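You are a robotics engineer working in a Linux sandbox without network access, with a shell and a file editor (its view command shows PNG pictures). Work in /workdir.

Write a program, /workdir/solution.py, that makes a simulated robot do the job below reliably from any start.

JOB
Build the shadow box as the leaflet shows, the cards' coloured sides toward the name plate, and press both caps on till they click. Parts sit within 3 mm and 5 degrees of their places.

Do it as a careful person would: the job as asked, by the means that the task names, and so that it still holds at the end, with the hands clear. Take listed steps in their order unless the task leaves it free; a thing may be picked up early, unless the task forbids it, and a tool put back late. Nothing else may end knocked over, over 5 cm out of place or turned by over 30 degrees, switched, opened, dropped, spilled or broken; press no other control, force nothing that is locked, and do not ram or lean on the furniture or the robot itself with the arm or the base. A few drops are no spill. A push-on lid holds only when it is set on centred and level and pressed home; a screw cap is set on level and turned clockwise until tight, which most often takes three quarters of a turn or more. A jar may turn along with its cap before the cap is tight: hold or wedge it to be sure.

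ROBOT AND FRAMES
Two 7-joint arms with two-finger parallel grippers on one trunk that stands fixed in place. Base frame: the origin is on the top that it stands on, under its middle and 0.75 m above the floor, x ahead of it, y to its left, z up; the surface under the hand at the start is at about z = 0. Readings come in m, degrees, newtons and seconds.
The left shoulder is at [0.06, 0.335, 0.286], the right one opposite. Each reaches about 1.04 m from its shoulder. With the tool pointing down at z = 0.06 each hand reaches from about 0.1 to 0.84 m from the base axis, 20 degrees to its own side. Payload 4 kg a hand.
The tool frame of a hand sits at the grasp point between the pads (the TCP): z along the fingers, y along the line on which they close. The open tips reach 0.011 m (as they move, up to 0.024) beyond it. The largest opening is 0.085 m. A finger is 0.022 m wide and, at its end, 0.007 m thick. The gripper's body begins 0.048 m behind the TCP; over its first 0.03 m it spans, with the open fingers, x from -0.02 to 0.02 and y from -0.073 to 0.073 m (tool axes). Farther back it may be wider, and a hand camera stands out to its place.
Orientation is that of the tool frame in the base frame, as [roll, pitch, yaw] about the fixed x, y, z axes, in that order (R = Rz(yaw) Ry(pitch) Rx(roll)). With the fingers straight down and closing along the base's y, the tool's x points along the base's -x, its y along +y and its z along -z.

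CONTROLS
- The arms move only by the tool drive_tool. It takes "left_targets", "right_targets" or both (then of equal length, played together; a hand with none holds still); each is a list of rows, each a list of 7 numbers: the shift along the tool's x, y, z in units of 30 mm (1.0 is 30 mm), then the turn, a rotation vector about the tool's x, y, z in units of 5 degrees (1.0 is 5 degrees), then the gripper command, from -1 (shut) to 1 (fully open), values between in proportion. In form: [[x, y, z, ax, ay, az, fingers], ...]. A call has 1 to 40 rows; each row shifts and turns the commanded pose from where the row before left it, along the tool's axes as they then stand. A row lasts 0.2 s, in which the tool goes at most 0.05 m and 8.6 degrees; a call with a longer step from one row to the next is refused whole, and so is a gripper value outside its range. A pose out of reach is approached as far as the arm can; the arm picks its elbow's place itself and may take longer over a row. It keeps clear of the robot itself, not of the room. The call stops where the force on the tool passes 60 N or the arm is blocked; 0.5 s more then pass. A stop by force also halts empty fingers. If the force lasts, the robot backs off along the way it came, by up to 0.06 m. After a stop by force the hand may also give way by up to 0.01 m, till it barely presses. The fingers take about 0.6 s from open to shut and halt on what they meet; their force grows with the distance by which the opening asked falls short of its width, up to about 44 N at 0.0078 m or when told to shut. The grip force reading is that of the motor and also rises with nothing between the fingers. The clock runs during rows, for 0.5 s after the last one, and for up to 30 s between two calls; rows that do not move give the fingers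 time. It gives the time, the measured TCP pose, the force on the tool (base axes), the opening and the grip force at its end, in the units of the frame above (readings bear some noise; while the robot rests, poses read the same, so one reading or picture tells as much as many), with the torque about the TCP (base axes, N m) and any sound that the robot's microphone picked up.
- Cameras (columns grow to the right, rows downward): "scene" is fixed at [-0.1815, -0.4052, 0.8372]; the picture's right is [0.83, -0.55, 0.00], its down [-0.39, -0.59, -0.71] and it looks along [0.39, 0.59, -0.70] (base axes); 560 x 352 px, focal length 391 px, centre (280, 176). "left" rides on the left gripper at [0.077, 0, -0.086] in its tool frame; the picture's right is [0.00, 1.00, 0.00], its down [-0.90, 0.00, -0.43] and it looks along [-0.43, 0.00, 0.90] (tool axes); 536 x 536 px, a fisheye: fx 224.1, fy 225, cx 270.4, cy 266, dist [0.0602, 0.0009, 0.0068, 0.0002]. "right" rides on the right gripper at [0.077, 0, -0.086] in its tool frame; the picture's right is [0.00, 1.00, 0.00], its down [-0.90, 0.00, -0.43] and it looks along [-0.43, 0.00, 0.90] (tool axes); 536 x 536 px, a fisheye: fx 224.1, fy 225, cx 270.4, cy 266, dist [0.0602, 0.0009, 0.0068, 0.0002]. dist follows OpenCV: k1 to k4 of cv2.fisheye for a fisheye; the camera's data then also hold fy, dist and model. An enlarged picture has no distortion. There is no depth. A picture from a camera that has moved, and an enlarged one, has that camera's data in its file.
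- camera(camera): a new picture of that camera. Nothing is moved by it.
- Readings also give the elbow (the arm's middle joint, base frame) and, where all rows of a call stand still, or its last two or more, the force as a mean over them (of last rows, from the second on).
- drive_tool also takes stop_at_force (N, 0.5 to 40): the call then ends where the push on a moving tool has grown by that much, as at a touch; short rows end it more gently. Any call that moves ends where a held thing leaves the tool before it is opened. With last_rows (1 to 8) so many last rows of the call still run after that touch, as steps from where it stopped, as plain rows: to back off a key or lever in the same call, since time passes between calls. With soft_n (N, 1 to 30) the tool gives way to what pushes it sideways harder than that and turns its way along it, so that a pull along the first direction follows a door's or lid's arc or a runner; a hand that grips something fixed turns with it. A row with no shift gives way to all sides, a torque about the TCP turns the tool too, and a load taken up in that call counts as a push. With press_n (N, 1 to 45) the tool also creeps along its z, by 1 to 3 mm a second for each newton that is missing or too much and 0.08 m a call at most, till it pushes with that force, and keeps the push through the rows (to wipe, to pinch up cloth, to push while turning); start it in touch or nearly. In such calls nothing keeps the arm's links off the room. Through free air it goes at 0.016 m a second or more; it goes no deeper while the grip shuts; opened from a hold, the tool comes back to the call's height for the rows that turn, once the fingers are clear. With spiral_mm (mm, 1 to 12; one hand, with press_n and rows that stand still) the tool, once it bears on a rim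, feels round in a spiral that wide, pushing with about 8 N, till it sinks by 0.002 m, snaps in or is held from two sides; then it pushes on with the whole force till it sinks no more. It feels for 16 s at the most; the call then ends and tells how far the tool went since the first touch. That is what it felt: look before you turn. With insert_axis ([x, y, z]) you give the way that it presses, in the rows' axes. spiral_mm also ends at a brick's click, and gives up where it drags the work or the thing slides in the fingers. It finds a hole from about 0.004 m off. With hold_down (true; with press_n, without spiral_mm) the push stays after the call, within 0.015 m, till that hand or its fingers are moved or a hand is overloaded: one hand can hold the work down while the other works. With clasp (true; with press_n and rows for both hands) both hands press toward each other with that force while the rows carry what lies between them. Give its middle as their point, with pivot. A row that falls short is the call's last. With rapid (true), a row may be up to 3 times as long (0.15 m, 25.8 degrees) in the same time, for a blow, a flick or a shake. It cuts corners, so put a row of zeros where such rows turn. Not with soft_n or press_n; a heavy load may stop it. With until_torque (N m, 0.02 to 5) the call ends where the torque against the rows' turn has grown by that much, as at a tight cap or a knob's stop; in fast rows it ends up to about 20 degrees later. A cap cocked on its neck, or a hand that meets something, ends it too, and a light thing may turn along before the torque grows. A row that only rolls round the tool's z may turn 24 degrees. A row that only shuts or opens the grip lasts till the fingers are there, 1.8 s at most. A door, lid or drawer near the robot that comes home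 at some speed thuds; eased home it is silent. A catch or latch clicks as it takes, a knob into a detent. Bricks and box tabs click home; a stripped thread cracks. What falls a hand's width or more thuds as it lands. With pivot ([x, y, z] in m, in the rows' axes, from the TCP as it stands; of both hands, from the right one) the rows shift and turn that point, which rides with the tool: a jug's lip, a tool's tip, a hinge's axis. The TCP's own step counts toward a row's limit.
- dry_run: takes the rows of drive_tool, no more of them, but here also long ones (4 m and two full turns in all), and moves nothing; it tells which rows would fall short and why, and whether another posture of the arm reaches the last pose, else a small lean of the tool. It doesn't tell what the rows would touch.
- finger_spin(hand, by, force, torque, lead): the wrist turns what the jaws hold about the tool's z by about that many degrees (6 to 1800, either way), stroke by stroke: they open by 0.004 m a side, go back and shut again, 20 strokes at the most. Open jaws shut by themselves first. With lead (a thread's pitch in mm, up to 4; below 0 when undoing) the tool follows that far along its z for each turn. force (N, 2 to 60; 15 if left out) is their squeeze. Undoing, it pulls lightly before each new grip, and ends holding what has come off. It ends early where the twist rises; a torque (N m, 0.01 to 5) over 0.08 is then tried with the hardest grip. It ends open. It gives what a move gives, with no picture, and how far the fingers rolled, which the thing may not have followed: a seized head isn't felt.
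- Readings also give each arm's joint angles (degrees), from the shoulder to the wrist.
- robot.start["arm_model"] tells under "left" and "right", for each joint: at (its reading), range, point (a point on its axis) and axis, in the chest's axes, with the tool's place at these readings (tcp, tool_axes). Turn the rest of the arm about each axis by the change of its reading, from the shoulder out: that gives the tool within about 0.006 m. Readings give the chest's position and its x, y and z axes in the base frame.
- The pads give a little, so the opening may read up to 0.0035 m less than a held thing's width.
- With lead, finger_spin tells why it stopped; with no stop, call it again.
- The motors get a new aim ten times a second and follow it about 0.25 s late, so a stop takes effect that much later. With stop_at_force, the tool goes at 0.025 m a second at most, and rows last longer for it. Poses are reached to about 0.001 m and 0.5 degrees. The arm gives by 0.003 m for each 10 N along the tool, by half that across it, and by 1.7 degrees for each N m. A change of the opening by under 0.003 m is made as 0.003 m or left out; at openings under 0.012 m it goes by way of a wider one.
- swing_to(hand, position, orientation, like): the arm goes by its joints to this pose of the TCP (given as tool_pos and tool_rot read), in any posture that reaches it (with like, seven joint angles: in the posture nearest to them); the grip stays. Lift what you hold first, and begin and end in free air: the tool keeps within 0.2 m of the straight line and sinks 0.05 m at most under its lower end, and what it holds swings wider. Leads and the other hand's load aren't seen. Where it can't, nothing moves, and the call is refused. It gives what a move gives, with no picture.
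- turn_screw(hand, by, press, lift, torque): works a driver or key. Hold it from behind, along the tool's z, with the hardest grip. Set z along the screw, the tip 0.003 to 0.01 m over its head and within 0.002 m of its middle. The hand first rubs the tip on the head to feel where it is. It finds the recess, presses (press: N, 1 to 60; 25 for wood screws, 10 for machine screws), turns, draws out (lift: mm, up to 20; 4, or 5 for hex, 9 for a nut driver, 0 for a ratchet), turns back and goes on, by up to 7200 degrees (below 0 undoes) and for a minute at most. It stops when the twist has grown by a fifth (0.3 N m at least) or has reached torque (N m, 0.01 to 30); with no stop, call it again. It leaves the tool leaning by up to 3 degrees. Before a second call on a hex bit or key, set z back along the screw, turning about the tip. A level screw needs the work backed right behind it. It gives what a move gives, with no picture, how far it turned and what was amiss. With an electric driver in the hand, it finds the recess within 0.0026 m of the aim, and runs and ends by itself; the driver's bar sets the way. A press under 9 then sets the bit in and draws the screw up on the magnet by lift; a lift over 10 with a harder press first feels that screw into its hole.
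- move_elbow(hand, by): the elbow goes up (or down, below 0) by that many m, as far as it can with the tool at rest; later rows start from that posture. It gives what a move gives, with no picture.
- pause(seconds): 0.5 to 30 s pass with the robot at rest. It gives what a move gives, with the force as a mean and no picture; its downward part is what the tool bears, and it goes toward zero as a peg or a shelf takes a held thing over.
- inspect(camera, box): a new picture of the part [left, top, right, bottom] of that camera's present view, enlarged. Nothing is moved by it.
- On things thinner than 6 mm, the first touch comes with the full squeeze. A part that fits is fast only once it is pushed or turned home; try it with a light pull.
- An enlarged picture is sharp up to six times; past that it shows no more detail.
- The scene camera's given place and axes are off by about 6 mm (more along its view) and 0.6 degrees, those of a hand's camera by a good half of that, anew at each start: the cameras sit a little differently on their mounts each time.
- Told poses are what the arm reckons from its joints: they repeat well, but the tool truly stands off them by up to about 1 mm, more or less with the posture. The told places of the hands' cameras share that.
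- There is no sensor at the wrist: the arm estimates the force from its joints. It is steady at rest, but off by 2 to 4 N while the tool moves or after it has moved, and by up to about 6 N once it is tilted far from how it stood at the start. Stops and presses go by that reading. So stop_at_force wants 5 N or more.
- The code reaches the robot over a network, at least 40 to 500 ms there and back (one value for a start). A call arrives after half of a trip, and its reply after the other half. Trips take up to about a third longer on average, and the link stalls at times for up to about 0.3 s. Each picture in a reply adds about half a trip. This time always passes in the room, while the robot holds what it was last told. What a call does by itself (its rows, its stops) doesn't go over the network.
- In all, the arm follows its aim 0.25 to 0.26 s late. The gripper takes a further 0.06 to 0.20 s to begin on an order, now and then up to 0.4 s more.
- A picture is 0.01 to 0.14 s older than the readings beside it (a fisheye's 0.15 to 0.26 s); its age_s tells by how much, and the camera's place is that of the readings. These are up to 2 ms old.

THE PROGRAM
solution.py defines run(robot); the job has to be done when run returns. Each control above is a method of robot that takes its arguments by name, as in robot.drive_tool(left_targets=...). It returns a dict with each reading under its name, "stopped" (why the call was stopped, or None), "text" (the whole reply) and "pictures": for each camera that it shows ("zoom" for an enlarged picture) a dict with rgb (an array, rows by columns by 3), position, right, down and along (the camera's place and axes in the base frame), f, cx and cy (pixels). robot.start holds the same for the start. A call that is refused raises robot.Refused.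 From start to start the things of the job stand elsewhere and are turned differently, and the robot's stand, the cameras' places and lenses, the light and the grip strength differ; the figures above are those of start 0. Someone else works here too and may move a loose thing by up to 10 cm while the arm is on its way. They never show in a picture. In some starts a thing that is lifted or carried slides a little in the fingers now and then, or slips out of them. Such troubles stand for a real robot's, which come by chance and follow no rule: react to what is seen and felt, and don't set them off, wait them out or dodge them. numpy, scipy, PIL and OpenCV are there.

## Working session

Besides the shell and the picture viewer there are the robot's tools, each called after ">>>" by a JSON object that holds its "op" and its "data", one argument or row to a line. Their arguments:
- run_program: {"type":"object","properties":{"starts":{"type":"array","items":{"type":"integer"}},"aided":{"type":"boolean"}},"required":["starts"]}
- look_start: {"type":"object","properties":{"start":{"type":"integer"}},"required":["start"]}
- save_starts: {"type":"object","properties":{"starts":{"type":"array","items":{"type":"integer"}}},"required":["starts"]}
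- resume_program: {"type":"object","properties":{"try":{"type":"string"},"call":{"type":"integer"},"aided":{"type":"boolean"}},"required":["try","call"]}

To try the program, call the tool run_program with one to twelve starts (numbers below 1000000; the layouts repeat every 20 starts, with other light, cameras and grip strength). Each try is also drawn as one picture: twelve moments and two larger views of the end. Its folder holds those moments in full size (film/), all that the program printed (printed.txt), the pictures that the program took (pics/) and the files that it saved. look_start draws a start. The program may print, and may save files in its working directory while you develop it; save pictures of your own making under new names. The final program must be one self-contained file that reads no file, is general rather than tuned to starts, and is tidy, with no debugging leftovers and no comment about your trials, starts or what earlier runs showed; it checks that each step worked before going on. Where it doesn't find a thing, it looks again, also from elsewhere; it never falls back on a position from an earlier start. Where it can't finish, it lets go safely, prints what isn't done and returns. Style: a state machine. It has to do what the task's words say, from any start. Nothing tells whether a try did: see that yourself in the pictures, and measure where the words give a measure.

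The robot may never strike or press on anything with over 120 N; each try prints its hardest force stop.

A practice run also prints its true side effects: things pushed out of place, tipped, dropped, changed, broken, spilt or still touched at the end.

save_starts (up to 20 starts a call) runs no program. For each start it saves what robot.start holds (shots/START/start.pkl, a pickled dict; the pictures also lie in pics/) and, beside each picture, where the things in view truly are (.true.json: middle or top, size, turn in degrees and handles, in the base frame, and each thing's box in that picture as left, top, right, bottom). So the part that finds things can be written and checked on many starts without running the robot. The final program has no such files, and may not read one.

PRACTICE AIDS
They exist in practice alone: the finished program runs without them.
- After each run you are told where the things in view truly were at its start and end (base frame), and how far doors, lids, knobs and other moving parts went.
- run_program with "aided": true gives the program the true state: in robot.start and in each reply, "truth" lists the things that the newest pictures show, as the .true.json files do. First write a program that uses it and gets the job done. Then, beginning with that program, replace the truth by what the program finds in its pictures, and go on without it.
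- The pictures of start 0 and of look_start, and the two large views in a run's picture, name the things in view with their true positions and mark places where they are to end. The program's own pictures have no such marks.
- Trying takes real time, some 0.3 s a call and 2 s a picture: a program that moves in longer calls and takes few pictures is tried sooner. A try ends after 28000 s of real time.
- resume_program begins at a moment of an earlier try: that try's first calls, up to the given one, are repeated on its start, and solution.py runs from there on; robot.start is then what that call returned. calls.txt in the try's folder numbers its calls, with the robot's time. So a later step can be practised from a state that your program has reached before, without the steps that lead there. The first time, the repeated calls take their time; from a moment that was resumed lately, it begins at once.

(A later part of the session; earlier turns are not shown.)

```bash
cd /workdir && cat src/42_cards.py src/45_parts.py
```

```text
# ------------------------------------------------------------------ the cards
# A card's axes: x along its top edge, y toward its white back, the origin in the middle of the top edge.

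CARD_HALF, CARD_HEIGHT, CARD_THICKNESS = 80 * MM, 110 * MM, 3 * MM
BACK = CARD_THICKNESS / 2
CARD_CORNERS = np.array([(x, 0, z) for x in (-CARD_HALF, CARD_HALF) for z in (-CARD_HEIGHT, 0)])
STAND_PITCH, STAND_FLOOR = 36 * MM, 8 * MM
STAND_TOP = STAND_FLOOR + CARD_HEIGHT
STAND_BOX = box_corners((-0.115, -0.14, 0), (0.115, 0.14, 0))
# The leaflet's order, from the back slot to the name plate: each colour's hue and its least and greatest saturation.
CARD_COLOURS = {"blue": (207, 0.25, 0.6), "pink": (346, 0.12, 0.36), "orange": (24, 0.48, 0.9), "red": (358, 0.38, 0.85),
                "purple": (278, 0.27, 0.8), "teal": (179, 0.14, 0.9), "gold": (48, 0.16, 0.8)}
CARD_NAMES = list(CARD_COLOURS)


def white_from(name):
    """Where the white layer begins: the sky is printed on white card, the others are of two layers."""
    return -BACK if name == "blue" else 0.0


def stand_layers(places):
    """The looks of the stand, with cards at the given distances from its middle."""
    return [(STAND_TOP, "line", 0.7, [(-0.078, 0.078, y - 0.002, y + 0.002) for y in places]),
            (STAND_FLOOR, "vivid", 0.3, [(-0.088, 0.088, -0.123, 0.123)])]


def white_ridge(view, T, xs, ys):
    """How much whiter than its two sides the picture is, on a grid in the x-y plane of T; masked where it is hidden."""
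    points = apply(T, np.dstack([*np.meshgrid(xs, ys, indexing="ij"), np.zeros((len(xs), len(ys)))]))
    middle, left, right = (view.sample(view.project(points + side * MM * T[:3, 1]), view.image[..., 3]) for side in (0, -2.2, 2.2))
    return np.ma.array(np.clip(middle - np.maximum(left, right), -10, 60), mask=~view.shows(points))


def white_lines(view, T, sideways, slant, count):
    """The plainest white lines in the x-y plane of T that run within `slant` of its x axis, as poses along them."""
    step = 0.25 * MM
    xs, slopes = np.arange(-70, 71, 2) * MM, np.arange(-slant, slant, 0.2 * DEG)
    ys = np.arange(-sideways - xs[-1] * slant, sideways + xs[-1] * slant, step)
    ridge = ndimage.uniform_filter1d(white_ridge(view, T, xs, ys).filled(0), 5, axis=1)
    shifts = np.round(np.outer(slopes, xs) / step).astype(int)
    strength = np.array([np.mean([np.roll(row, -n) for row, n in zip(ridge, moves)], 0) for moves in shifts])
    strength[:, np.abs(ys) > sideways] = -np.inf
    lines = []
    for _ in range(count):
        slope, place = np.unravel_index(strength.argmax(), strength.shape)
        lines.append(T @ shift(y=ys[place]) @ turn(Z, slopes[slope]))
        strength[:, np.abs(ys - ys[place]) < 4 * MM] = -np.inf
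    return lines


def fit_top_edge(view, guess, front):
    """Moves a card sideways till the white layer of its top edge fits. Gives the pose and the share that fits."""
    outline = np.vstack([edge((-CARD_HALF, y, 0), (CARD_HALF, y, 0), side * Y, LESS_WHITE, 3 * MM, 6 * MM)
                         for y, side in ((front, -1), (BACK, 1))])
    return fit_outline([view], lambda _: outline, guess, [0, MM, 0, 0, 0, DEG], [MM] * 3)


def colour_miss(colour, hue, least, most):
    """How unlike a hue within a range of saturations a colour is; about 1 for a fair match."""
    red, green, blue = colour / colour.max()
    tint = complex(red - (green + blue) / 2, 0.866 * (green - blue)) * np.exp(-1j * hue * DEG)
    tint *= np.ptp([red, green, blue]) / max(abs(tint), 1e-6)
    return min(abs(tint - np.clip(tint.real, least, most)) / (0.02 + 0.1 * abs(tint)), 5.0)


def card_miss(view, T, name):
    """How unlike the named card, with its coloured side toward -y, the card at T looks. 0 to 1 is a fair match."""
    def colour(y, z):
        points = apply(T, [(x, y, z) for x in np.linspace(-0.07, 0.07, 40)])
        seen = view.shows(points)
        return np.median(view.colours(points[seen] if seen.any() else points), 0) + 1

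    eye, white = apply(inv(T), view.eye), colour(BACK / 2, 0)
    layer = colour(-0.55 * BACK, 0) / white
    layer = colour_miss(layer, *CARD_COLOURS[name]) if white_from(name) == 0 else min(5.0, np.abs(np.log(layer)).max() / 0.05)
    face = colour(np.copysign(BACK, eye[1]), -6 * MM) / white
    face = colour_miss(face, *CARD_COLOURS[name]) if eye[1] < 0 else min(5.0, max(0.0, np.ptp(face) / face.max() - 0.24) / 0.06)
    weight = ramp(abs(eye[1]) / eye[2], 0.1, 0.25)
    return (layer + weight * face) / (1 + weight)


def read_card(views, guess, sideways):
    """Traces the top edge near a guess in the first view.

    Gives for each of the leaflet's cards how unlike it that card looks, and its pose if it is that one.
    """
    line = white_lines(views[0], guess, sideways, 3 * DEG, 1)[0]
    fits = {front: [fit_top_edge(views[0], line @ shift(y=y), front) for y in (-BACK / 2, 0)] for front in (0.0, -BACK)}

    def reading(name, T, share):
        miss = np.average([card_miss(view, T, name) for view in views], weights=[view.focal[0] for view in views])
        return miss + 4 * ramp(share, 0.7, 0.2), T

    return {name: min((reading(name, *fit) for fit in fits[white_from(name)]), key=lambda pair: pair[0]) for name in CARD_NAMES}


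# Cards on the stand, seen from two sides

def standing_cards(views, stand):
    """The poses of the cards whose top edges show in both views, whichever way they face."""
    cards, xs = [], np.arange(-135, 135, 0.5) * MM
    for first, second in itertools.product(*(white_lines(view, stand, 0.165, 12 * DEG, 12) for view in views)):
        normal = np.cross(first[:3, 0], first[:3, 3] - views[0].eye)
        rays = apply(second, np.outer((-CARD_HALF, CARD_HALF), X)) - views[1].eye
        ends = views[1].eye + rays * ((views[0].eye - views[1].eye) @ normal / (rays @ normal))[:, None]
        if np.all((ends[:, 2] > STAND_TOP - 0.02) & (ends[:, 2] < STAND_TOP + 0.045)):
            along = unit(ends[1] - ends[0])
            across = unit(np.cross(Z, along))
            line = pose(np.column_stack([along, across, np.cross(along, across)]), ends.mean(0))
            white = np.ma.array([white_ridge(view, line, xs, np.array([-0.4, 0, 0.4]) * MM).max(1) > 20 for view in views])
            fit = ndimage.uniform_filter1d((white - 0.5).filled(0).sum(0), np.sum(np.abs(xs) < CARD_HALF), mode="constant")
            T = line @ shift(x=xs[fit.argmax()])
            if white[:, np.abs(xs - xs[fit.argmax()]) < CARD_HALF].mean(1).filled(0).min() > 0.6:
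                cards.append(levelled(T, STAND_TOP) if in_stand(T) else leaning(views, T))
    return cards


def in_stand(T):
    """Whether a card's top edge is as high as it is when the card stands in a slot of the stand."""
    return np.abs(apply(T, CARD_CORNERS[1::2])[:, 2] - STAND_TOP).max() < 8 * MM


def leaning(views, T):
    """The pose of a card that doesn't stand in its slot, turned about its top edge till its ends show where they should."""
    ends = np.vstack([edge((x, 0, -0.005), (x, 0, -0.075), unit(x * X), ANY_STEP) for x in (-CARD_HALF, CARD_HALF)])

    def evidence(angle):
        return np.mean([find_edges(view, T @ turn(X, angle), ends, 1.2 * MM, 5)[2] for view in views]) + 0.15 * (angle == 0)

    return T @ turn(X, max(np.arange(-30, 31) * DEG, key=evidence))


# A card seen edge-on from beyond one end, as the hand that takes it sees it

def corners_from(eye):
    """A card's bottom and top corners at the end that is nearer to the eye, and the top corner at its far end."""
    end = np.copysign(CARD_HALF, eye[0])
    return np.array([(end, 0, -CARD_HEIGHT), (end, 0, 0), (-end, 0, 0)])


def sight_angles(eye, points):
    return np.arctan2(points[..., 0] - eye[0], eye[2] - points[..., 2])


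def corner_marks(view, T, corner):
    """The sight angles near a corner's at which the look of the card's edge changes sharply, each with what it is worth."""
    eye = apply(inv(T), view.eye)
    distance, expected = np.linalg.norm(corner - eye), sight_angles(eye, corner)
    angles = expected + np.arange(-0.03, 0.03, 0.5 * distance / view.focal[0]) / distance
    rays = np.column_stack([np.sin(angles), 0 * angles, -np.cos(angles)])
    to_top = eye[2] / np.maximum(-rays[:, 2], 0.05)
    to_end = (abs(eye[0]) - CARD_HALF) / np.maximum(-np.sign(eye[0]) * rays[:, 0], 1e-3)
    depths = np.maximum(to_top, np.minimum(to_end, np.linalg.norm(corners_from(eye)[0] - eye)))
    places = eye * [1, 0, 1] + depths[:, None] * rays

    def steps(y):
        look = np.log(view.colours(apply(T, places[:, None] + np.linspace(y - 0.45, y + 0.45, 7)[:, None] * MM * Y)).mean(1) + 30)
        sharp, soft = (ndimage.gaussian_filter1d(look, width, axis=0, order=1) for width in (2.5, 9))
        return np.linalg.norm(sharp - soft, axis=1)

    strength = np.hypot(steps(-0.7), steps(0.7))
    peaks = (strength == ndimage.maximum_filter1d(strength, 25)) & view.shows(apply(T, places))
    noise = np.percentile(strength, 35) + 1e-4
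    if corner[2] < 0 or (eye[0] - corner[0]) * corner[0] < 0:
        # Where the card ends, a step that runs on to both sides belongs to what lies behind it.
        strength = strength - 1.4 * ndimage.maximum_filter1d(np.minimum(steps(-3.2), steps(3.2)), 9)
    worth = np.log(np.clip(strength / noise, 1, 25))
    rank = np.where(peaks, worth - np.abs(angles - expected) * distance / 0.015, -np.inf)
    return [(angles[i], worth[i]) for i in np.argsort(-rank)[:4] if peaks[i] and worth[i] > 1]


def fit_corners(view, guess, corners, slack, pivot=0 * X):
    """Moves a card within its plane till its corners lie on marks.

    slack is the expected slide along its x and z and the expected swing about the pivot.
    Gives the pose and which of the corners were found.
    """
    eye = apply(inv(guess), view.eye)
    scale, order = np.linalg.norm(corners - eye, axis=1) / (0.2 * MM), np.sign(eye[0])

    def moved(v):
        return shift(*pivot + (v[0] * slack[0], 0, v[1] * slack[1])) @ turn(Y, v[2] * slack[2]) @ shift(*-pivot)

    fits = []
    for marks in itertools.product(*(corner_marks(view, guess, corner) + [(np.nan, 0.8)] for corner in corners)):
        angles, worth = np.transpose(marks)
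        found = np.isfinite(angles)
        if np.all(order * np.diff(angles[found]) < -0.3 * DEG):
            fit = least_squares(lambda v: np.r_[v, ((sight_angles(eye, apply(moved(v), corners)) - angles) * scale)[found]], np.zeros(3))
            fits.append((fit.cost - worth.sum(), guess @ moved(fit.x), found))
    return min(fits, key=lambda fit: fit[0])[1:]


def fit_sides(view, guess, front):
    """Moves a card out of its plane till its two sides and the line between its layers fit. Gives the pose and the share."""
    def outline(eye):
        half, (bottom, near, far) = BACK + 0.05 * MM, corners_from(eye)
        sides = box_outline((-CARD_HALF, -half, -CARD_HEIGHT), (CARD_HALF, half, 0), eye, ANY_STEP, 2 * MM)
        sides[sides[:, 1] > 0, 9:] = DARKER
        layers = [edge(near, end, -Y, LESS_WHITE, 2.5 * MM) for end in (far, bottom) if front == 0]
        return np.vstack([sides[sides[:, 4] == 0]] + layers)

    return fit_outline([view], outline, guess, [0, 0.5 * MM, 0, 0.7 * DEG, 0, 0.7 * DEG], np.array([1.0, 0.6, 0.4]) * MM)


def pinched(held):
    """The pose in the tool's axes that a card takes when the fingers shut on it."""
    normal = np.sign(held[1, 1]) * Y
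    along = unit(held[:3, 0] * [1, 0, 1])
    return pose(np.column_stack([along, normal, np.cross(along, normal)]), held[:3, 3] * [1, 0, 1])


# ------------------------------------------------------------------ the roof
# Its axes: x along the handle, the origin in the middle of the plate's underside.

ROOF_HALF, ROOF_THICKNESS, HOLE_RADIUS = np.array([98, 72]) * MM, 6 * MM, 3.9 * MM
HANDLE_HALF, HANDLE_TOP = np.array([34, 7.7]) * MM, 24 * MM
ROOF_REST, ROOF_TOP = 16 * MM, WALL_TOP + ROOF_THICKNESS
ROOF_RIM = np.array([(*ROOF_HALF * (x, y), 0) for x in (-1, -0.5, 0, 0.5, 1) for y in (-1, 0, 1) if max(abs(x), abs(y)) == 1])


def roof_layers(rest):
    """The looks of the roof where it rests at that height."""
    return [(rest + HANDLE_TOP, "wood", 0.5, [(-0.032, 0.032, -0.006, 0.006)]),
            (rest, "pale", 0.5, [(-0.09, 0.09, 0.025, 0.065), (-0.09, 0.09, -0.065, -0.025),
                                 (-0.09, -0.05, -0.03, 0.03), (0.05, 0.09, -0.03, 0.03)]),
            (rest + HANDLE_TOP, "wood", -0.3, [(-0.045, 0.045, 0.012, 0.02), (-0.045, 0.045, -0.02, -0.012),
                                               (-0.05, -0.041, -0.02, 0.02), (0.041, 0.05, -0.02, 0.02)])]


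def handle_outline(eye):
    return box_outline((*-HANDLE_HALF, ROOF_THICKNESS), (*HANDLE_HALF, HANDLE_TOP), eye, LESS_WARM, 2 * MM)


def roof_outline(eye):
    plate = box_outline((*-ROOF_HALF, 0), (*ROOF_HALF, ROOF_THICKNESS), eye, ANY_STEP, 4 * MM)
    plate = plate[np.abs(plate[:, 5]) < 0.5]
    handle = handle_outline(eye)
    return np.vstack([plate, handle[::3]] + [ring(np.array([x, 0, ROOF_THICKNESS]), HOLE_RADIUS, ANY_STEP, 12) for x in (-PIN_X, PIN_X)])


def lock_roof(view, guess):
    """The roof's pose from a level guess; it may lie aslant, one edge on the table. None where no roof fits."""
    yaws, rest = yaw_of(guess) + np.arange(-20, 21, 2) * DEG, guess[2, 3]
    level = raised(search(view, roof_layers(rest), yaws, around(guess, 0.14), cell=1.5 * MM)[0][1], rest)
    handle = shift(z=HANDLE_TOP)
    fits = [fit_outline([view], roof_outline, level @ handle @ turn(axis, 8 * DEG) @ inv(handle), [8 * MM] * 3 + [5 * DEG] * 3,
                        np.array([8, 6, 4, 2.5, 1.5, 1, 0.7]) * MM, least=1.5) for axis in (0 * X, X, -X, Y, -Y)]
    T, share = max(fits, key=lambda fit: fit[1])
    return T if share > 0.55 else None


# ------------------------------------------------------------------ the board that the roof and the caps come on
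# Its axes: y along its two rails, the origin on the table under its middle.

BOARD_TOP, RAIL_TOP = 8 * MM, 16 * MM
BOARD_LAYERS = [(BOARD_TOP, "wood", 1.0, [(-0.1, 0.1, -0.1, 0.1)]),
                (BOARD_TOP, "wood", -0.5, [(-0.13, 0.13, 0.115, 0.13), (-0.13, 0.13, -0.13, -0.115),
                                           (0.115, 0.13, -0.13, 0.13), (-0.13, -0.115, -0.13, 0.13)])]
RAIL_EDGES = np.vstack([edge((x + side * 0.004, -0.045, RAIL_TOP), (x + side * 0.004, 0.085, RAIL_TOP), side * X, DARKER)
                        for x in (-0.06, 0.06) for side in (-1, 1)])


def board_outline(eye):
    plate = box_outline((-0.105, -0.11, 0), (0.105, 0.11, BOARD_TOP), eye, LESS_WARM, 6 * MM)
    return np.vstack([plate[np.abs(plate[:, 5]) < 0.5], RAIL_EDGES])


def lock_board(view, near):
    """The pose of the board that lies under or beside a pose. None where no board fits."""
    guess = search(view, BOARD_LAYERS, np.arange(0, 90, 2) * DEG, around(near, 0.3), cell=3 * MM)[0][1]
    fits = [fit_outline([view], board_outline, guess @ turn(Z, quarter * np.pi / 2), [6 * MM, 6 * MM, 2 * MM, 0, 0, 3 * DEG],
                        np.array([8, 5, 3, 2]) * MM, least=1.2) for quarter in range(4)]
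    T, share = max(fits, key=lambda fit: fit[1])
    note('board', [round(float(f[1]), 2) for f in fits], untwist(T) * S6)
    return levelled(T, 0) if share > 0.55 else None


# ------------------------------------------------------------------ the caps
# A cap's axes: z from its open end to its crown, the origin in the middle of the open end.

CAP_RADIUS, CAP_SHOULDER, CAP_HEIGHT, CAP_CROWN = 9 * MM, 16 * MM, 20 * MM, 5 * MM
CAP_CORNERS = box_corners((-CAP_RADIUS, -CAP_RADIUS, 0), (CAP_RADIUS, CAP_RADIUS, CAP_HEIGHT))
CAP_BOX = box_corners((-0.017, -0.017, -0.008), (0.017, 0.017, 0.028))
CAP_LAYERS = [(14 * MM, "gold", 1.0, [(-0.008, 0.008, -0.008, 0.008)]),
              (14 * MM, "gold", -0.7, [(-0.02, 0.02, 0.016, 0.02), (-0.02, 0.02, -0.02, -0.016),
                                       (0.016, 0.02, -0.02, 0.02), (-0.02, -0.016, -0.02, 0.02)])]


def turned_outline(eye, radius, shoulder, crown, height):
    """The silhouette of a brass cylinder with a bevelled top, and the rim of its crown."""
    profile = [(0, 0), (radius, 0), (radius, shoulder), (crown, height), (0, height)]
    outward = ring(0 * Z, 1, ANY_STEP, 40)[:, 6:9]
    normals = [unit(outward * (z1 - z0) + Z * (r0 - r1)) for (r0, z0), (r1, z1) in zip(profile, profile[1:])]
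    facing = [np.sum(normal * (eye - outward * r - Z * z), 1) > 0 for normal, (r, z) in zip(normals, profile)]
    edges = []
    for i in (1, 2, 3):
        rim = ring(profile[i][1] * Z, profile[i][0], BLUER, 40)
        rim[:, 6:9] = np.where(facing[i][:, None], normals[i - 1], normals[i])
        edges.append(rim[facing[i - 1] != facing[i]])
    edges.append(ring(height * Z, crown, ANY_STEP, 40)[facing[2] & facing[3]])
    if np.hypot(*eye[:2]) > 2 * radius:
        for side in (-1, 1):
            angle = np.arctan2(eye[1], eye[0]) + side * np.arccos(radius / np.hypot(*eye[:2]))
            out = np.array([np.cos(angle), np.sin(angle), 0])
            edges.append(edge(radius * out, radius * out + shoulder * Z, out, BLUER, radius / 6))
    return np.vstack(edges)


def cap_outline(eye):
    return turned_outline(eye, CAP_RADIUS, CAP_SHOULDER, CAP_CROWN, CAP_HEIGHT)


def pin_outline(eye):
    """The part of a pin that stands above the roof."""
    edges = turned_outline(eye, 3 * MM, PIN_TOP - ROOF_TOP - 2 * MM, 2 * MM, PIN_TOP - ROOF_TOP)
    return edges[edges[:, 2] > 0.5 * MM]


def fit_cap(view, guess, reaches, tilt=4 * DEG, sideways=4 * MM):
    return fit_outline([view], cap_outline, guess, [sideways, sideways, 4 * MM, tilt, tilt, 0], np.array(reaches) * MM, least=2.0)


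def rested(view, T):
    """The pose of a cap seen at T, given that it stands or lies on the table or on the board. A lying cap's y points up."""
    if tilt_of(T) < 45 * DEG:
        axes, height = turn(Z, yaw_of(T))[:3, :3], CAP_HEIGHT / 2
    else:
        axis, height = unit(T[:3, 2] * [1, 1, 0]), CAP_RADIUS
        axes = np.column_stack([np.cross(Z, axis), Z, axis])
    middle = apply(T, CAP_HEIGHT / 2 * Z)
    ground = BOARD_TOP if middle[2] - height > 2 * MM else 0.0
    return pose(axes, view.on_level(view.project(middle), ground + height)) @ shift(z=-CAP_HEIGHT / 2)


def lock_cap(view, spot, yaw):
    """The pose of the cap near a spot, lying or else standing at that yaw. None where no cap fits."""
    found = search(view, CAP_LAYERS, [0], around(shift(*spot), 0.05), count=2, cell=MM)
    score, place = max(found, key=lambda hit: hit[0] - 20 * np.linalg.norm(hit[1][:3, 3] - spot))
    lying, fits = [turn(Z, heading) @ turn(Y, np.pi / 2) for heading in np.arange(0, 360, 30) * DEG], []
    for ground in (0, BOARD_TOP):
        centre = shift(*view.on_level(view.project(place[:3, 3] + CAP_LAYERS[0][0] * Z), ground + CAP_RADIUS))
        fits += [fit_cap(view, centre @ R @ shift(z=-CAP_RADIUS), (3, 2, 1.2, 0.7, 0.5), 12 * DEG) for R in lying]
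        fits += [fit_cap(view, centre @ flat(0, 0, -CAP_RADIUS, yaw), (first, 2, 1.2, 0.7, 0.5)) for first in (2, 4)]
    T, share = max(fits, key=lambda fit: fit[1])
    note('cap shares', sorted(round(float(f[1]), 2) for f in fits)[::-1][:6], untwist(T) * S6)
    return rested(view, T) if share > 0.55 and share + score > 1.1 else None
```

```bash
cd /workdir && cat src/50_arm.py src/55_hand.py src/58_plan.py
```

```text
# ------------------------------------------------------------------ the arms

class Kinematics:
    """The arm as a ball joint, an elbow and a ball joint: good enough to choose postures and grips."""

    SWIVELS = np.radians(np.arange(-75, 76, 15))

    def __init__(self, model, chest):
        back, points, axes = np.eye(4), [], []
        for angle, point, axis in zip(np.radians(model["at"]), model["point"], model["axis"]):
            point, axis = apply(back, point), back[:3, :3] @ axis
            points.append(point)
            axes.append(axis)
            back = shift(*point) @ turn(unit(axis), -angle) @ shift(*-point) @ back
        tool = back @ pose(np.transpose(model["tool_axes"]), model["tcp"])
        self.signs = np.array([np.sign(axis[1 if i % 2 else 2]) for i, axis in enumerate(axes)])
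        self.upright = tool[:3, :3]
        self.shoulder = chest + [points[0][0], points[0][1], points[1][2]]
        self.upper, self.fore, self.hand = np.diff([points[1][2], points[3][2], points[5][2], tool[2, 3]])
        self.limits = np.radians(model["range"])

    def wrist(self, T):
        return T[:3, 3] - self.hand * T[:3, 2]

    def postures(self, T):
        """Joint angles and elbow places that reach T with the elbow up, one for each swivel."""
        line = self.wrist(T) - self.shoulder
        span = np.linalg.norm(line)
        if not abs(self.upper - self.fore) < span < self.upper + self.fore:
            return np.zeros((0, 7)), np.zeros((0, 3))
        line = line / span
        along = (self.upper ** 2 - self.fore ** 2 + span ** 2) / (2 * span)
        up = unit(Z - line * line[2])
        out = np.outer(np.cos(self.SWIVELS), up) + np.outer(np.sin(self.SWIVELS), np.cross(line, up))
        upper = along * line + np.sqrt(self.upper ** 2 - along ** 2) * out
        fore = unit(line * span - upper)
        hinge = unit(np.cross(upper, fore))
        shoulder = np.stack([np.cross(hinge, unit(upper)), hinge, unit(upper)], -1)
        forearm = np.stack([np.cross(hinge, fore), hinge, fore], -1)
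        bend = np.arccos(np.sum(unit(upper) * fore, -1))
        first = self.euler(shoulder, lambda a: np.abs(a[:, 2]))
        last = self.euler(forearm.transpose(0, 2, 1) @ T[:3, :3] @ self.upright.T, lambda a: np.abs(a[:, 0]))
        return np.column_stack([first, bend, last]) * self.signs, self.shoulder + upper

    @staticmethod
    def euler(R, strain):
        """Of the two z-y-z angle sets of each rotation, the one of less strain."""
        a = np.column_stack([np.arctan2(R[:, 1, 2], R[:, 0, 2]), np.arccos(np.clip(R[:, 2, 2], -1, 1)),
                             np.arctan2(R[:, 2, 1], -R[:, 2, 0])])
        b = wrap(a * [1, -1, 1] + [np.pi, 0, np.pi])
        return np.where((strain(a) <= strain(b))[:, None], a, b)

    def base_balls(self):
        return np.array([[*self.shoulder[:2], z, 0.05] for z in np.linspace(0.03, self.shoulder[2] + 0.03, 7)])

    def arm_balls(self, T, elbows):
        """Balls (x, y, z, radius) that cover the arm from the upper arm on, one set for each elbow place."""
        elbows, wrist = elbows[:, None], self.wrist(T)
        centres = np.concatenate([self.shoulder + (elbows - self.shoulder) * np.linspace(0.2, 1, 6)[:, None],
                                  elbows + (wrist - elbows) * np.linspace(0.2, 1, 5)[:, None]], 1)
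        return np.concatenate([centres, np.full(centres.shape[:2] + (1,), 0.048)], -1)


CAMERA_PLACE = (0.077, 0, -0.086)
HAND_BALLS = np.array([[0, 0, -0.25, 0.045], [0, 0, -0.19, 0.045], [0, 0, -0.13, 0.045], [0.05, 0, -0.16, 0.04],
                       [0, 0.035, -0.075, 0.035], [0, -0.035, -0.075, 0.035], [*CAMERA_PLACE, 0.025], [0, 0, -0.02, 0.022]])
MAST_BALLS = np.array([[0, 0, z, 0.06 if z < 0.15 else 0.035] for z in np.arange(0.03, 0.9, 0.05)])


def hand_balls(T, load=()):
    """Balls that cover the hand, and the points (in the tool's axes) of what it carries, which need less room."""
    balls = np.vstack([HAND_BALLS] + [[*point, -0.01] for point in load])
    return np.c_[apply(T, balls[:, :3]), balls[:, 3]]


def clearance(balls, others):
    """The least distance between the surfaces of two sets of balls."""
    distance = np.linalg.norm(balls[..., :, None, :3] - others[:, :3], axis=-1)
    return (distance - balls[..., :, None, 3] - others[:, 3]).min((-1, -2))


class Trouble(Exception):
    """A step didn't work; the state machine decides what to try next."""


class Hand:
    """One arm with its gripper and its camera."""

    FULL_OPENING = 0.085
    HIGH = 0.34

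    def __init__(self, robot, side, readings, room):
        self.robot, self.side, self.readings, self.room = robot, side, readings, room
        self.kinematics = Kinematics(robot.start["arm_model"][side], np.array(robot.start["chest position"]))
        self.lens = View(robot.start["pictures"][side])
        self.camera = self.told_camera = inv(self.tool) @ self.lens.pose
        self.calibrated = False
        self.aim = self.tool
        self.opening = self.FULL_OPENING
        self.other = None
        self.heard = ""

    # Readings

    def reading(self, name):
        return np.array(self.readings[f"{self.side}_{name}"])

    @property
    def tool(self):
        rotation = Rotation.from_euler("xyz", self.reading("tool_rot"), degrees=True).as_matrix()
        return pose(rotation, self.reading("tool_pos"))

    @property
    def eye(self):
        return apply(self.tool, self.camera[:3, 3])

    @property
    def gap(self):
        return float(self.reading("finger_gap"))

    # Planning

    def obstacles(self, other_too):
        """What this arm has to keep clear of: the mast, the other arm's base and, if asked, the rest of that arm."""
        other = self.other
        balls = [MAST_BALLS, other.kinematics.base_balls()]
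        if other_too:
            balls += [hand_balls(other.tool), other.kinematics.arm_balls(other.tool, other.reading("elbow")[None])[0]]
        return np.vstack(balls)

    def strains(self, T, obstacles, load):
        """The postures that reach T and how awkward each one is (infinite where it won't do)."""
        arm = self.kinematics
        joints, elbows = arm.postures(T)
        balls = hand_balls(T, load)
        if len(joints) == 0 or not self.room.allows(balls):
            return np.zeros((len(arm.SWIVELS), 7)), np.full(len(arm.SWIVELS), np.inf)
        spare = np.minimum(joints - arm.limits[:, 0], arm.limits[:, 1] - joints) / DEG
        spare[:, 3] = np.minimum(4 + 2 * spare[:, 3], joints[:, 3] / DEG - 20)
        room = np.minimum(clearance(arm.arm_balls(T, elbows), obstacles), clearance(balls, np.vstack([obstacles, arm.base_balls()])))
        strain = arm.SWIVELS ** 2 + np.sum(ramp(spare, 25, 0) ** 2, 1) + ramp(room, 0.06, 0.015) ** 2
        return joints, np.where((spare.min(1) > 4) & (room > 0.022), strain, np.inf)

    def strain(self, poses, obstacles, load=()):
        """How awkward it is to pass through the poses with little swinging of the elbow, and the joints to begin with.

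        The load is taken up at the first pose.
        """
        swivels = self.kinematics.SWIVELS
        first, total = self.strains(poses[0], obstacles, ())
        last = first
        for T in poses[1:]:
            if np.isinf(total).all():
                break
            joints, strain = self.strains(T, obstacles, load)
            steps = total + 8 * np.subtract.outer(swivels, swivels) ** 2
            steps[np.abs(np.subtract.outer(joints[:, 6], last[:, 6])) > np.pi / 2] = np.inf
            first, last, total = first[steps.argmin(1)], joints, np.maximum(steps.min(1), strain)
        return total.min(), first[total.argmin()] if np.isfinite(total.min()) else None

    def in_reach(self, poses):
        rows = [self.row(a, b) for a, b in zip([self.aim] + list(poses), poses)]
        return "short" not in self.robot.dry_run(**{self.side + "_targets": rows})["text"]

    def gate(self, T):
        """A high pose near T, well within reach, at which a swing may begin or end."""
        T = at_height(T, max(T[2, 3], self.HIGH))
        x, y, z = self.kinematics.wrist(T) - self.kinematics.shoulder
        out = np.hypot(x, y)
        wanted = np.clip(out, 0.2, np.sqrt(max(0.66 ** 2 - z ** 2, 0.05)))
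        return shift(x * (wanted / out - 1), y * (wanted / out - 1)) @ T

    def vantages(self, target, distance, sight=-Z, spread=25 * DEG, other_too=True):
        """Tool poses from which the camera sees `target` from about that far along about `sight`, the best first."""
        obstacles, line = self.obstacles(other_too), np.array([-np.sin(12 * DEG), 0, np.cos(12 * DEG)])
        found = []
        for heading in np.arange(0, 360, 20) * DEG:
            for pitch in np.arange(-60, 61, 12) * DEG:
                T = turn(Z, heading) @ turn(Y, pitch) @ FINGERS_DOWN
                off = np.arccos(np.clip(T[:3, :3] @ line @ unit(sight), -1, 1))
                if off <= spread:
                    T[:3, 3] = target - T[:3, :3] @ (self.camera[:3, 3] + distance * line)
                    strain = self.strain([T], obstacles)[0] if T[2, 3] > self.room.PARTS_TOP + 0.03 else np.inf
                    if np.isfinite(strain):
                        found.append((strain + 3 * off ** 2 + 0.3 * pitch ** 2 + 0.15 * apart(self.aim, T)[1], len(found), T))
        return [T for _, _, T in sorted(found)]

    # Moving

    def row(self, start, goal):
        v = untwist(inv(start) @ goal)
        return [float(n) for n in (*v[:3] / 0.03, *v[3:] / (5 * DEG), 2 * self.opening / self.FULL_OPENING - 1)]

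    def drive(self, poses, **options):
        """Plays one row for each pose. Gives the reason of a stop, or None."""
        for first in range(0, len(poses), 40):
            part = poses[first:first + 40]
            rows = [self.row(a, b) for a, b in zip([self.aim] + part, part)]
            reply = self.robot.drive_tool(**{self.side + "_targets": rows}, **options)
            self.readings.update(reply)
            self.heard += str(reply.get("heard", ""))
            self.aim = part[-1]
            distance, angle = apart(self.aim, self.tool)
            if reply["stopped"] or distance > 15 * MM or angle > 4 * DEG:
                self.aim = self.tool
                return reply["stopped"] or "fell short"
        return None

    def move(self, *goals, speed=0.2, rest=1, **options):
        """Goes through the poses in straight lines. Gives the reason of a stop, or None."""
        poses = []
        for start, goal in zip((self.aim,) + goals, goals):
            poses += between(start, goal, 0.2 * speed, 8 * DEG)
        return self.drive(poses + [goals[-1]] * rest, **options)

    def go(self, *goals, **options):
        stop = self.move(*goals, **options)
        if stop:
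            raise Trouble(f"the {self.side} hand was stopped: {stop}")

    def settle(self, goal, points):
        """Goes to a pose and corrects it till the points (in the tool's axes) read as being in their places."""
        for _ in range(4):
            self.go(goal @ inv(self.tool) @ self.aim, speed=0.08)
            if np.abs(apply(goal, points) - apply(self.tool, points))[:, :2].max() < 0.5 * MM:
                break

    def set_opening(self, opening):
        self.opening = opening
        self.drive([self.aim] * 4)

    def press(self, force, lift, **options):
        """Pushes down till that force is reached, takes the push off again and lifts the hand."""
        self.drive([self.aim] * 10, press_n=force, **options)
        note('pressed', self.readings['text'][:300] if options else '', untwist(inv(self.aim) @ self.tool) * S6)
        self.aim = self.tool
        self.move(raised(self.aim, lift + 0.55 * MM * force), speed=0.06)
        note('relieved', untwist(inv(self.aim) @ self.tool) * S6, self.reading('contact_force'))
        self.aim = self.tool

    def rise(self):
        """Takes the hand up, clear of everything on the table."""
        if self.aim[2, 3] < self.HIGH - 0.01:
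            self.move(at_height(self.aim, max(self.aim[2, 3], self.room.PARTS_TOP + 0.04)), self.gate(self.aim), rest=0)

    def travel(self, goal, like=None):
        """Takes the empty hand to a pose in free air, with the arm in an easy posture."""
        obstacles = self.obstacles(True)
        if like is None and apart(self.aim, goal)[0] < 0.2 and min(self.aim[2, 3], goal[2, 3]) > self.room.PARTS_TOP + 0.03:
            way = between(self.aim, goal, 0.05, 30 * DEG)
            if self.strain([self.aim] + way, obstacles)[0] < 1 and self.in_reach(way):
                return self.go(goal)
        self.rise()
        gate = self.gate(goal)
        way = [at_height(goal, max(goal[2, 3], self.room.PARTS_TOP + 0.04)), goal]
        joints = self.strain([gate] + way, obstacles)[1]
        joints = like if joints is None else joints
        if joints is None:
            raise Trouble(f"the {self.side} hand has no way to its goal")
        angles = Rotation.from_matrix(gate[:3, :3]).as_euler("xyz", degrees=True)
        try:
            reply = self.robot.swing_to(hand=self.side, position=gate[:3, 3].tolist(), orientation=angles.tolist(),
                                        like=np.degrees(joints).tolist())
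        except self.robot.Refused as refusal:
            raise Trouble(f"the {self.side} arm can't swing there: {refusal}")
        self.readings.update(reply)
        self.aim = gate if apart(gate, self.tool)[0] < 3 * MM else self.tool
        if apart(self.aim, goal)[0] > MM:
            if not self.in_reach(way):
                raise Trouble(f"the {self.side} hand can't reach its goal")
            self.go(*way)

    def visit(self, poses):
        """Travels to the first of the poses that the arm can get to."""
        for goal in poses[:4]:
            try:
                return self.travel(goal)
            except Trouble:
                continue
        raise Trouble(f"the {self.side} hand finds no place to look from")

    @property
    def parking_place(self):
        x, y, _ = self.kinematics.shoulder
        return np.array([x + 0.2, 2 * y, self.HIGH + 0.02])

    @property
    def parked(self):
        return np.linalg.norm(self.aim[:3, 3] - self.parking_place) < 0.02

    def park(self):
        """Takes the hand out to its own side, away from the other arm's work."""
        if not self.parked:
            places = [flat(*self.parking_place, yaw) @ FINGERS_DOWN for yaw in np.arange(4) * np.pi / 2]
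            obstacles = self.obstacles(False)
            self.visit(sorted(places, key=lambda T: self.strain([T], obstacles)[0] + 0.1 * apart(self.aim, T)[1]))

    # Looking

    def look(self, points=None):
        """A new picture: the whole view, or an enlarged one that holds the points."""
        if points is None:
            picture = self.robot.camera(camera=self.side)["pictures"][self.side]
        else:
            picture = self.robot.inspect(camera=self.side, box=self.box_around(points))["pictures"]["zoom"]
        return View(picture, self.tool @ self.camera, self.tool, self.gap)

    def box_around(self, points):
        """The box in the fisheye picture whose enlargement just holds the points."""
        local = apply(inv(self.tool @ self.camera), points)
        plane = np.clip(local[:, :2] / np.maximum(local[:, 2:], 1e-3), -1.6, 1.6)
        middle, half = (plane.min(0) + plane.max(0)) / 2, max(np.ptp(plane, axis=0).max() / 2, 0.2)
        wanted = np.r_[middle - half, middle + half]
        window = wanted.copy()
        for _ in range(12):
            box = np.clip(self.lens.pixels(np.c_[window.reshape(2, 2), [1, 1]]).ravel(), 0, self.lens.size[0])
            rays = self.lens.directions([(u, v) for u in np.linspace(box[0], box[2], 5) for v in np.linspace(box[1], box[3], 5)])
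            shown = rays[:, :2] / np.maximum(rays[:, 2:], 0.2)
            window += 0.4 * (wanted - np.r_[shown.min(0), shown.max(0)])
        return [int(round(n)) for n in box]


class Room:
    """The space that the hands may use. The leaflet's easel rises beyond the parts, so they keep high out there."""

    PARTS_TOP = 0.145
    EASEL_TOP = 0.27

    def __init__(self):
        self.parts_end = 0.42

    def allows(self, balls):
        beyond = balls[:, 0] + 0.8 * np.abs(balls[:, 3]) - self.parts_end
        floor = np.clip(1.45 * beyond, 0, self.EASEL_TOP)
        return bool(np.all((balls[:, 2] - balls[:, 3] > floor) & (beyond < 0.3)))


# ------------------------------------------------------------------ planning a carry

CARRY_HEIGHT = 0.162


def tips_at(point, heading=0.0, lean=0.0, opening=0.0):
    """The tool's pose that puts the fingertips at a point. The camera stands out toward `heading`; `lean` tips it down."""
    return shift(*point) @ turn(Z, heading) @ turn(Y, lean) @ FINGERS_DOWN @ shift(z=-finger_reach(opening))


class Plan:
    """Which hand takes a part, how it holds it (the tool's pose in the part's axes) and how it carries it.

    `seat` is the part's pose in the frame's axes at the end. Where the arm can't fold far enough to take a card all the
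    way down, it lets it glide the last `let_go_height` of its slot.
    """

    def __init__(self, hand, part, grip, seat, let_go_height, spin, detour, stand_off):
        self.hand, self.part, self.grip, self.seat, self.let_go_height = hand, part, grip, seat, let_go_height
        self.spin, self.detour, self.stand_off = spin, detour, stand_off
        self.key = hand.side, grip.tobytes(), let_go_height
        self.joints = None

    def over(self, T, up=Z):
        """The part's pose when it is lifted from T till it passes over everything."""
        return shift(*up / up[2] * (CARRY_HEIGHT - apply(T, self.part.corners)[:, 2].min())) @ T

    def hover(self, frame):
        """The part's pose short of its seat, at which the camera sees both it and the frame."""
        target = self.over(frame @ self.seat)
        stand_off = self.stand_off * (1, 0.85, 0.7)[self.part.troubles % 3]
        return shift(*-stand_off * unit((target @ self.grip)[:3, 0] * [1, 1, 0])) @ target

    def way(self, start, goal, back=False):
        """The tool's poses that carry the part from one pose to another, turning it the planned way round."""
        half = -self.spin / 2 if back else self.spin / 2
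        spin = half + wrap(yaw_of(goal) - yaw_of(start) - half)
        start, goal = start @ self.grip, goal @ self.grip
        rest = untwist(inv(turn(Z, spin) @ start) @ goal)[3:]
        distance = apart(start, goal)[0]
        count = int(max(3, (abs(spin) + np.linalg.norm(rest)) / (25 * DEG), distance / 0.07))
        poses = []
        for share in np.linspace(0, 1, count + 1)[1:]:
            T = turn(Z, share * spin) @ start @ turn(rest, share)
            bulge = min(self.detour, distance) * np.sin(np.pi * share)
            T[:3, 3] = (1 - share) * start[:3, 3] + share * goal[:3, 3] + bulge * X
            poses.append(T)
        return poses

    def route(self, frame):
        """All of the tool's poses from the grasp to the release."""
        source, lifted, target = self.part.pose, self.over(self.part.pose, self.part.up), frame @ self.seat
        return ([source @ self.grip, lifted @ self.grip] + self.way(lifted, self.hover(frame)) +
                [self.over(target) @ self.grip, raised(target, self.let_go_height) @ self.grip])


def draft_plans(hand, part, frame):
    """The plans whose two ends the hand reaches, each with the strain there and what it costs besides."""
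    obstacles = hand.obstacles(False)
    for cost, grip in part.grips():
        at_source = hand.strain([part.pose @ grip], obstacles)[0]
        for seat, height in itertools.product(part.seats, part.let_go_heights) if np.isfinite(at_source) else ():
            at_ends = max(at_source, hand.strain([raised(frame @ seat, height) @ grip], obstacles)[0])
            short = wrap(yaw_of(frame @ seat) - yaw_of(part.pose))
            spins = (short, short - np.copysign(2 * np.pi, short)) if np.isfinite(at_ends) else ()
            for spin, detour, stand_off in itertools.product(spins, (0, 0.08), part.stand_offs):
                extra = 30 * height + 0.03 * abs(spin) + detour + 20 * (part.stand_offs[0] - stand_off) + 0.15 * hand.parked
                yield at_ends, cost + extra, Plan(hand, part, grip, seat, height, spin, detour, stand_off)


def make_plans(hands, part, frame, count=6):
    """The easiest ways to bring a part to a seat, the best first, leaving out those that the arm has refused."""
    drafts, found = [draft for hand in hands for draft in draft_plans(hand, part, frame)], {}
    for at_ends, cost, plan in sorted(drafts, key=lambda draft: draft[0] + draft[1]):
        if sum(total <= at_ends + cost for total, _ in found.values()) >= count:
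            break
        to_beat = found.get(plan.key, (np.inf,))[0]
        if at_ends + cost < to_beat and plan.key not in part.refused:
            load = apply(inv(plan.grip), part.corners)
            strain, plan.joints = plan.hand.strain(plan.route(frame), plan.hand.obstacles(False), load)
            if strain + cost < to_beat:
                found[plan.key] = strain + cost, plan
    return [plan for _, plan in sorted(found.values(), key=lambda entry: entry[0])[:count]]
```

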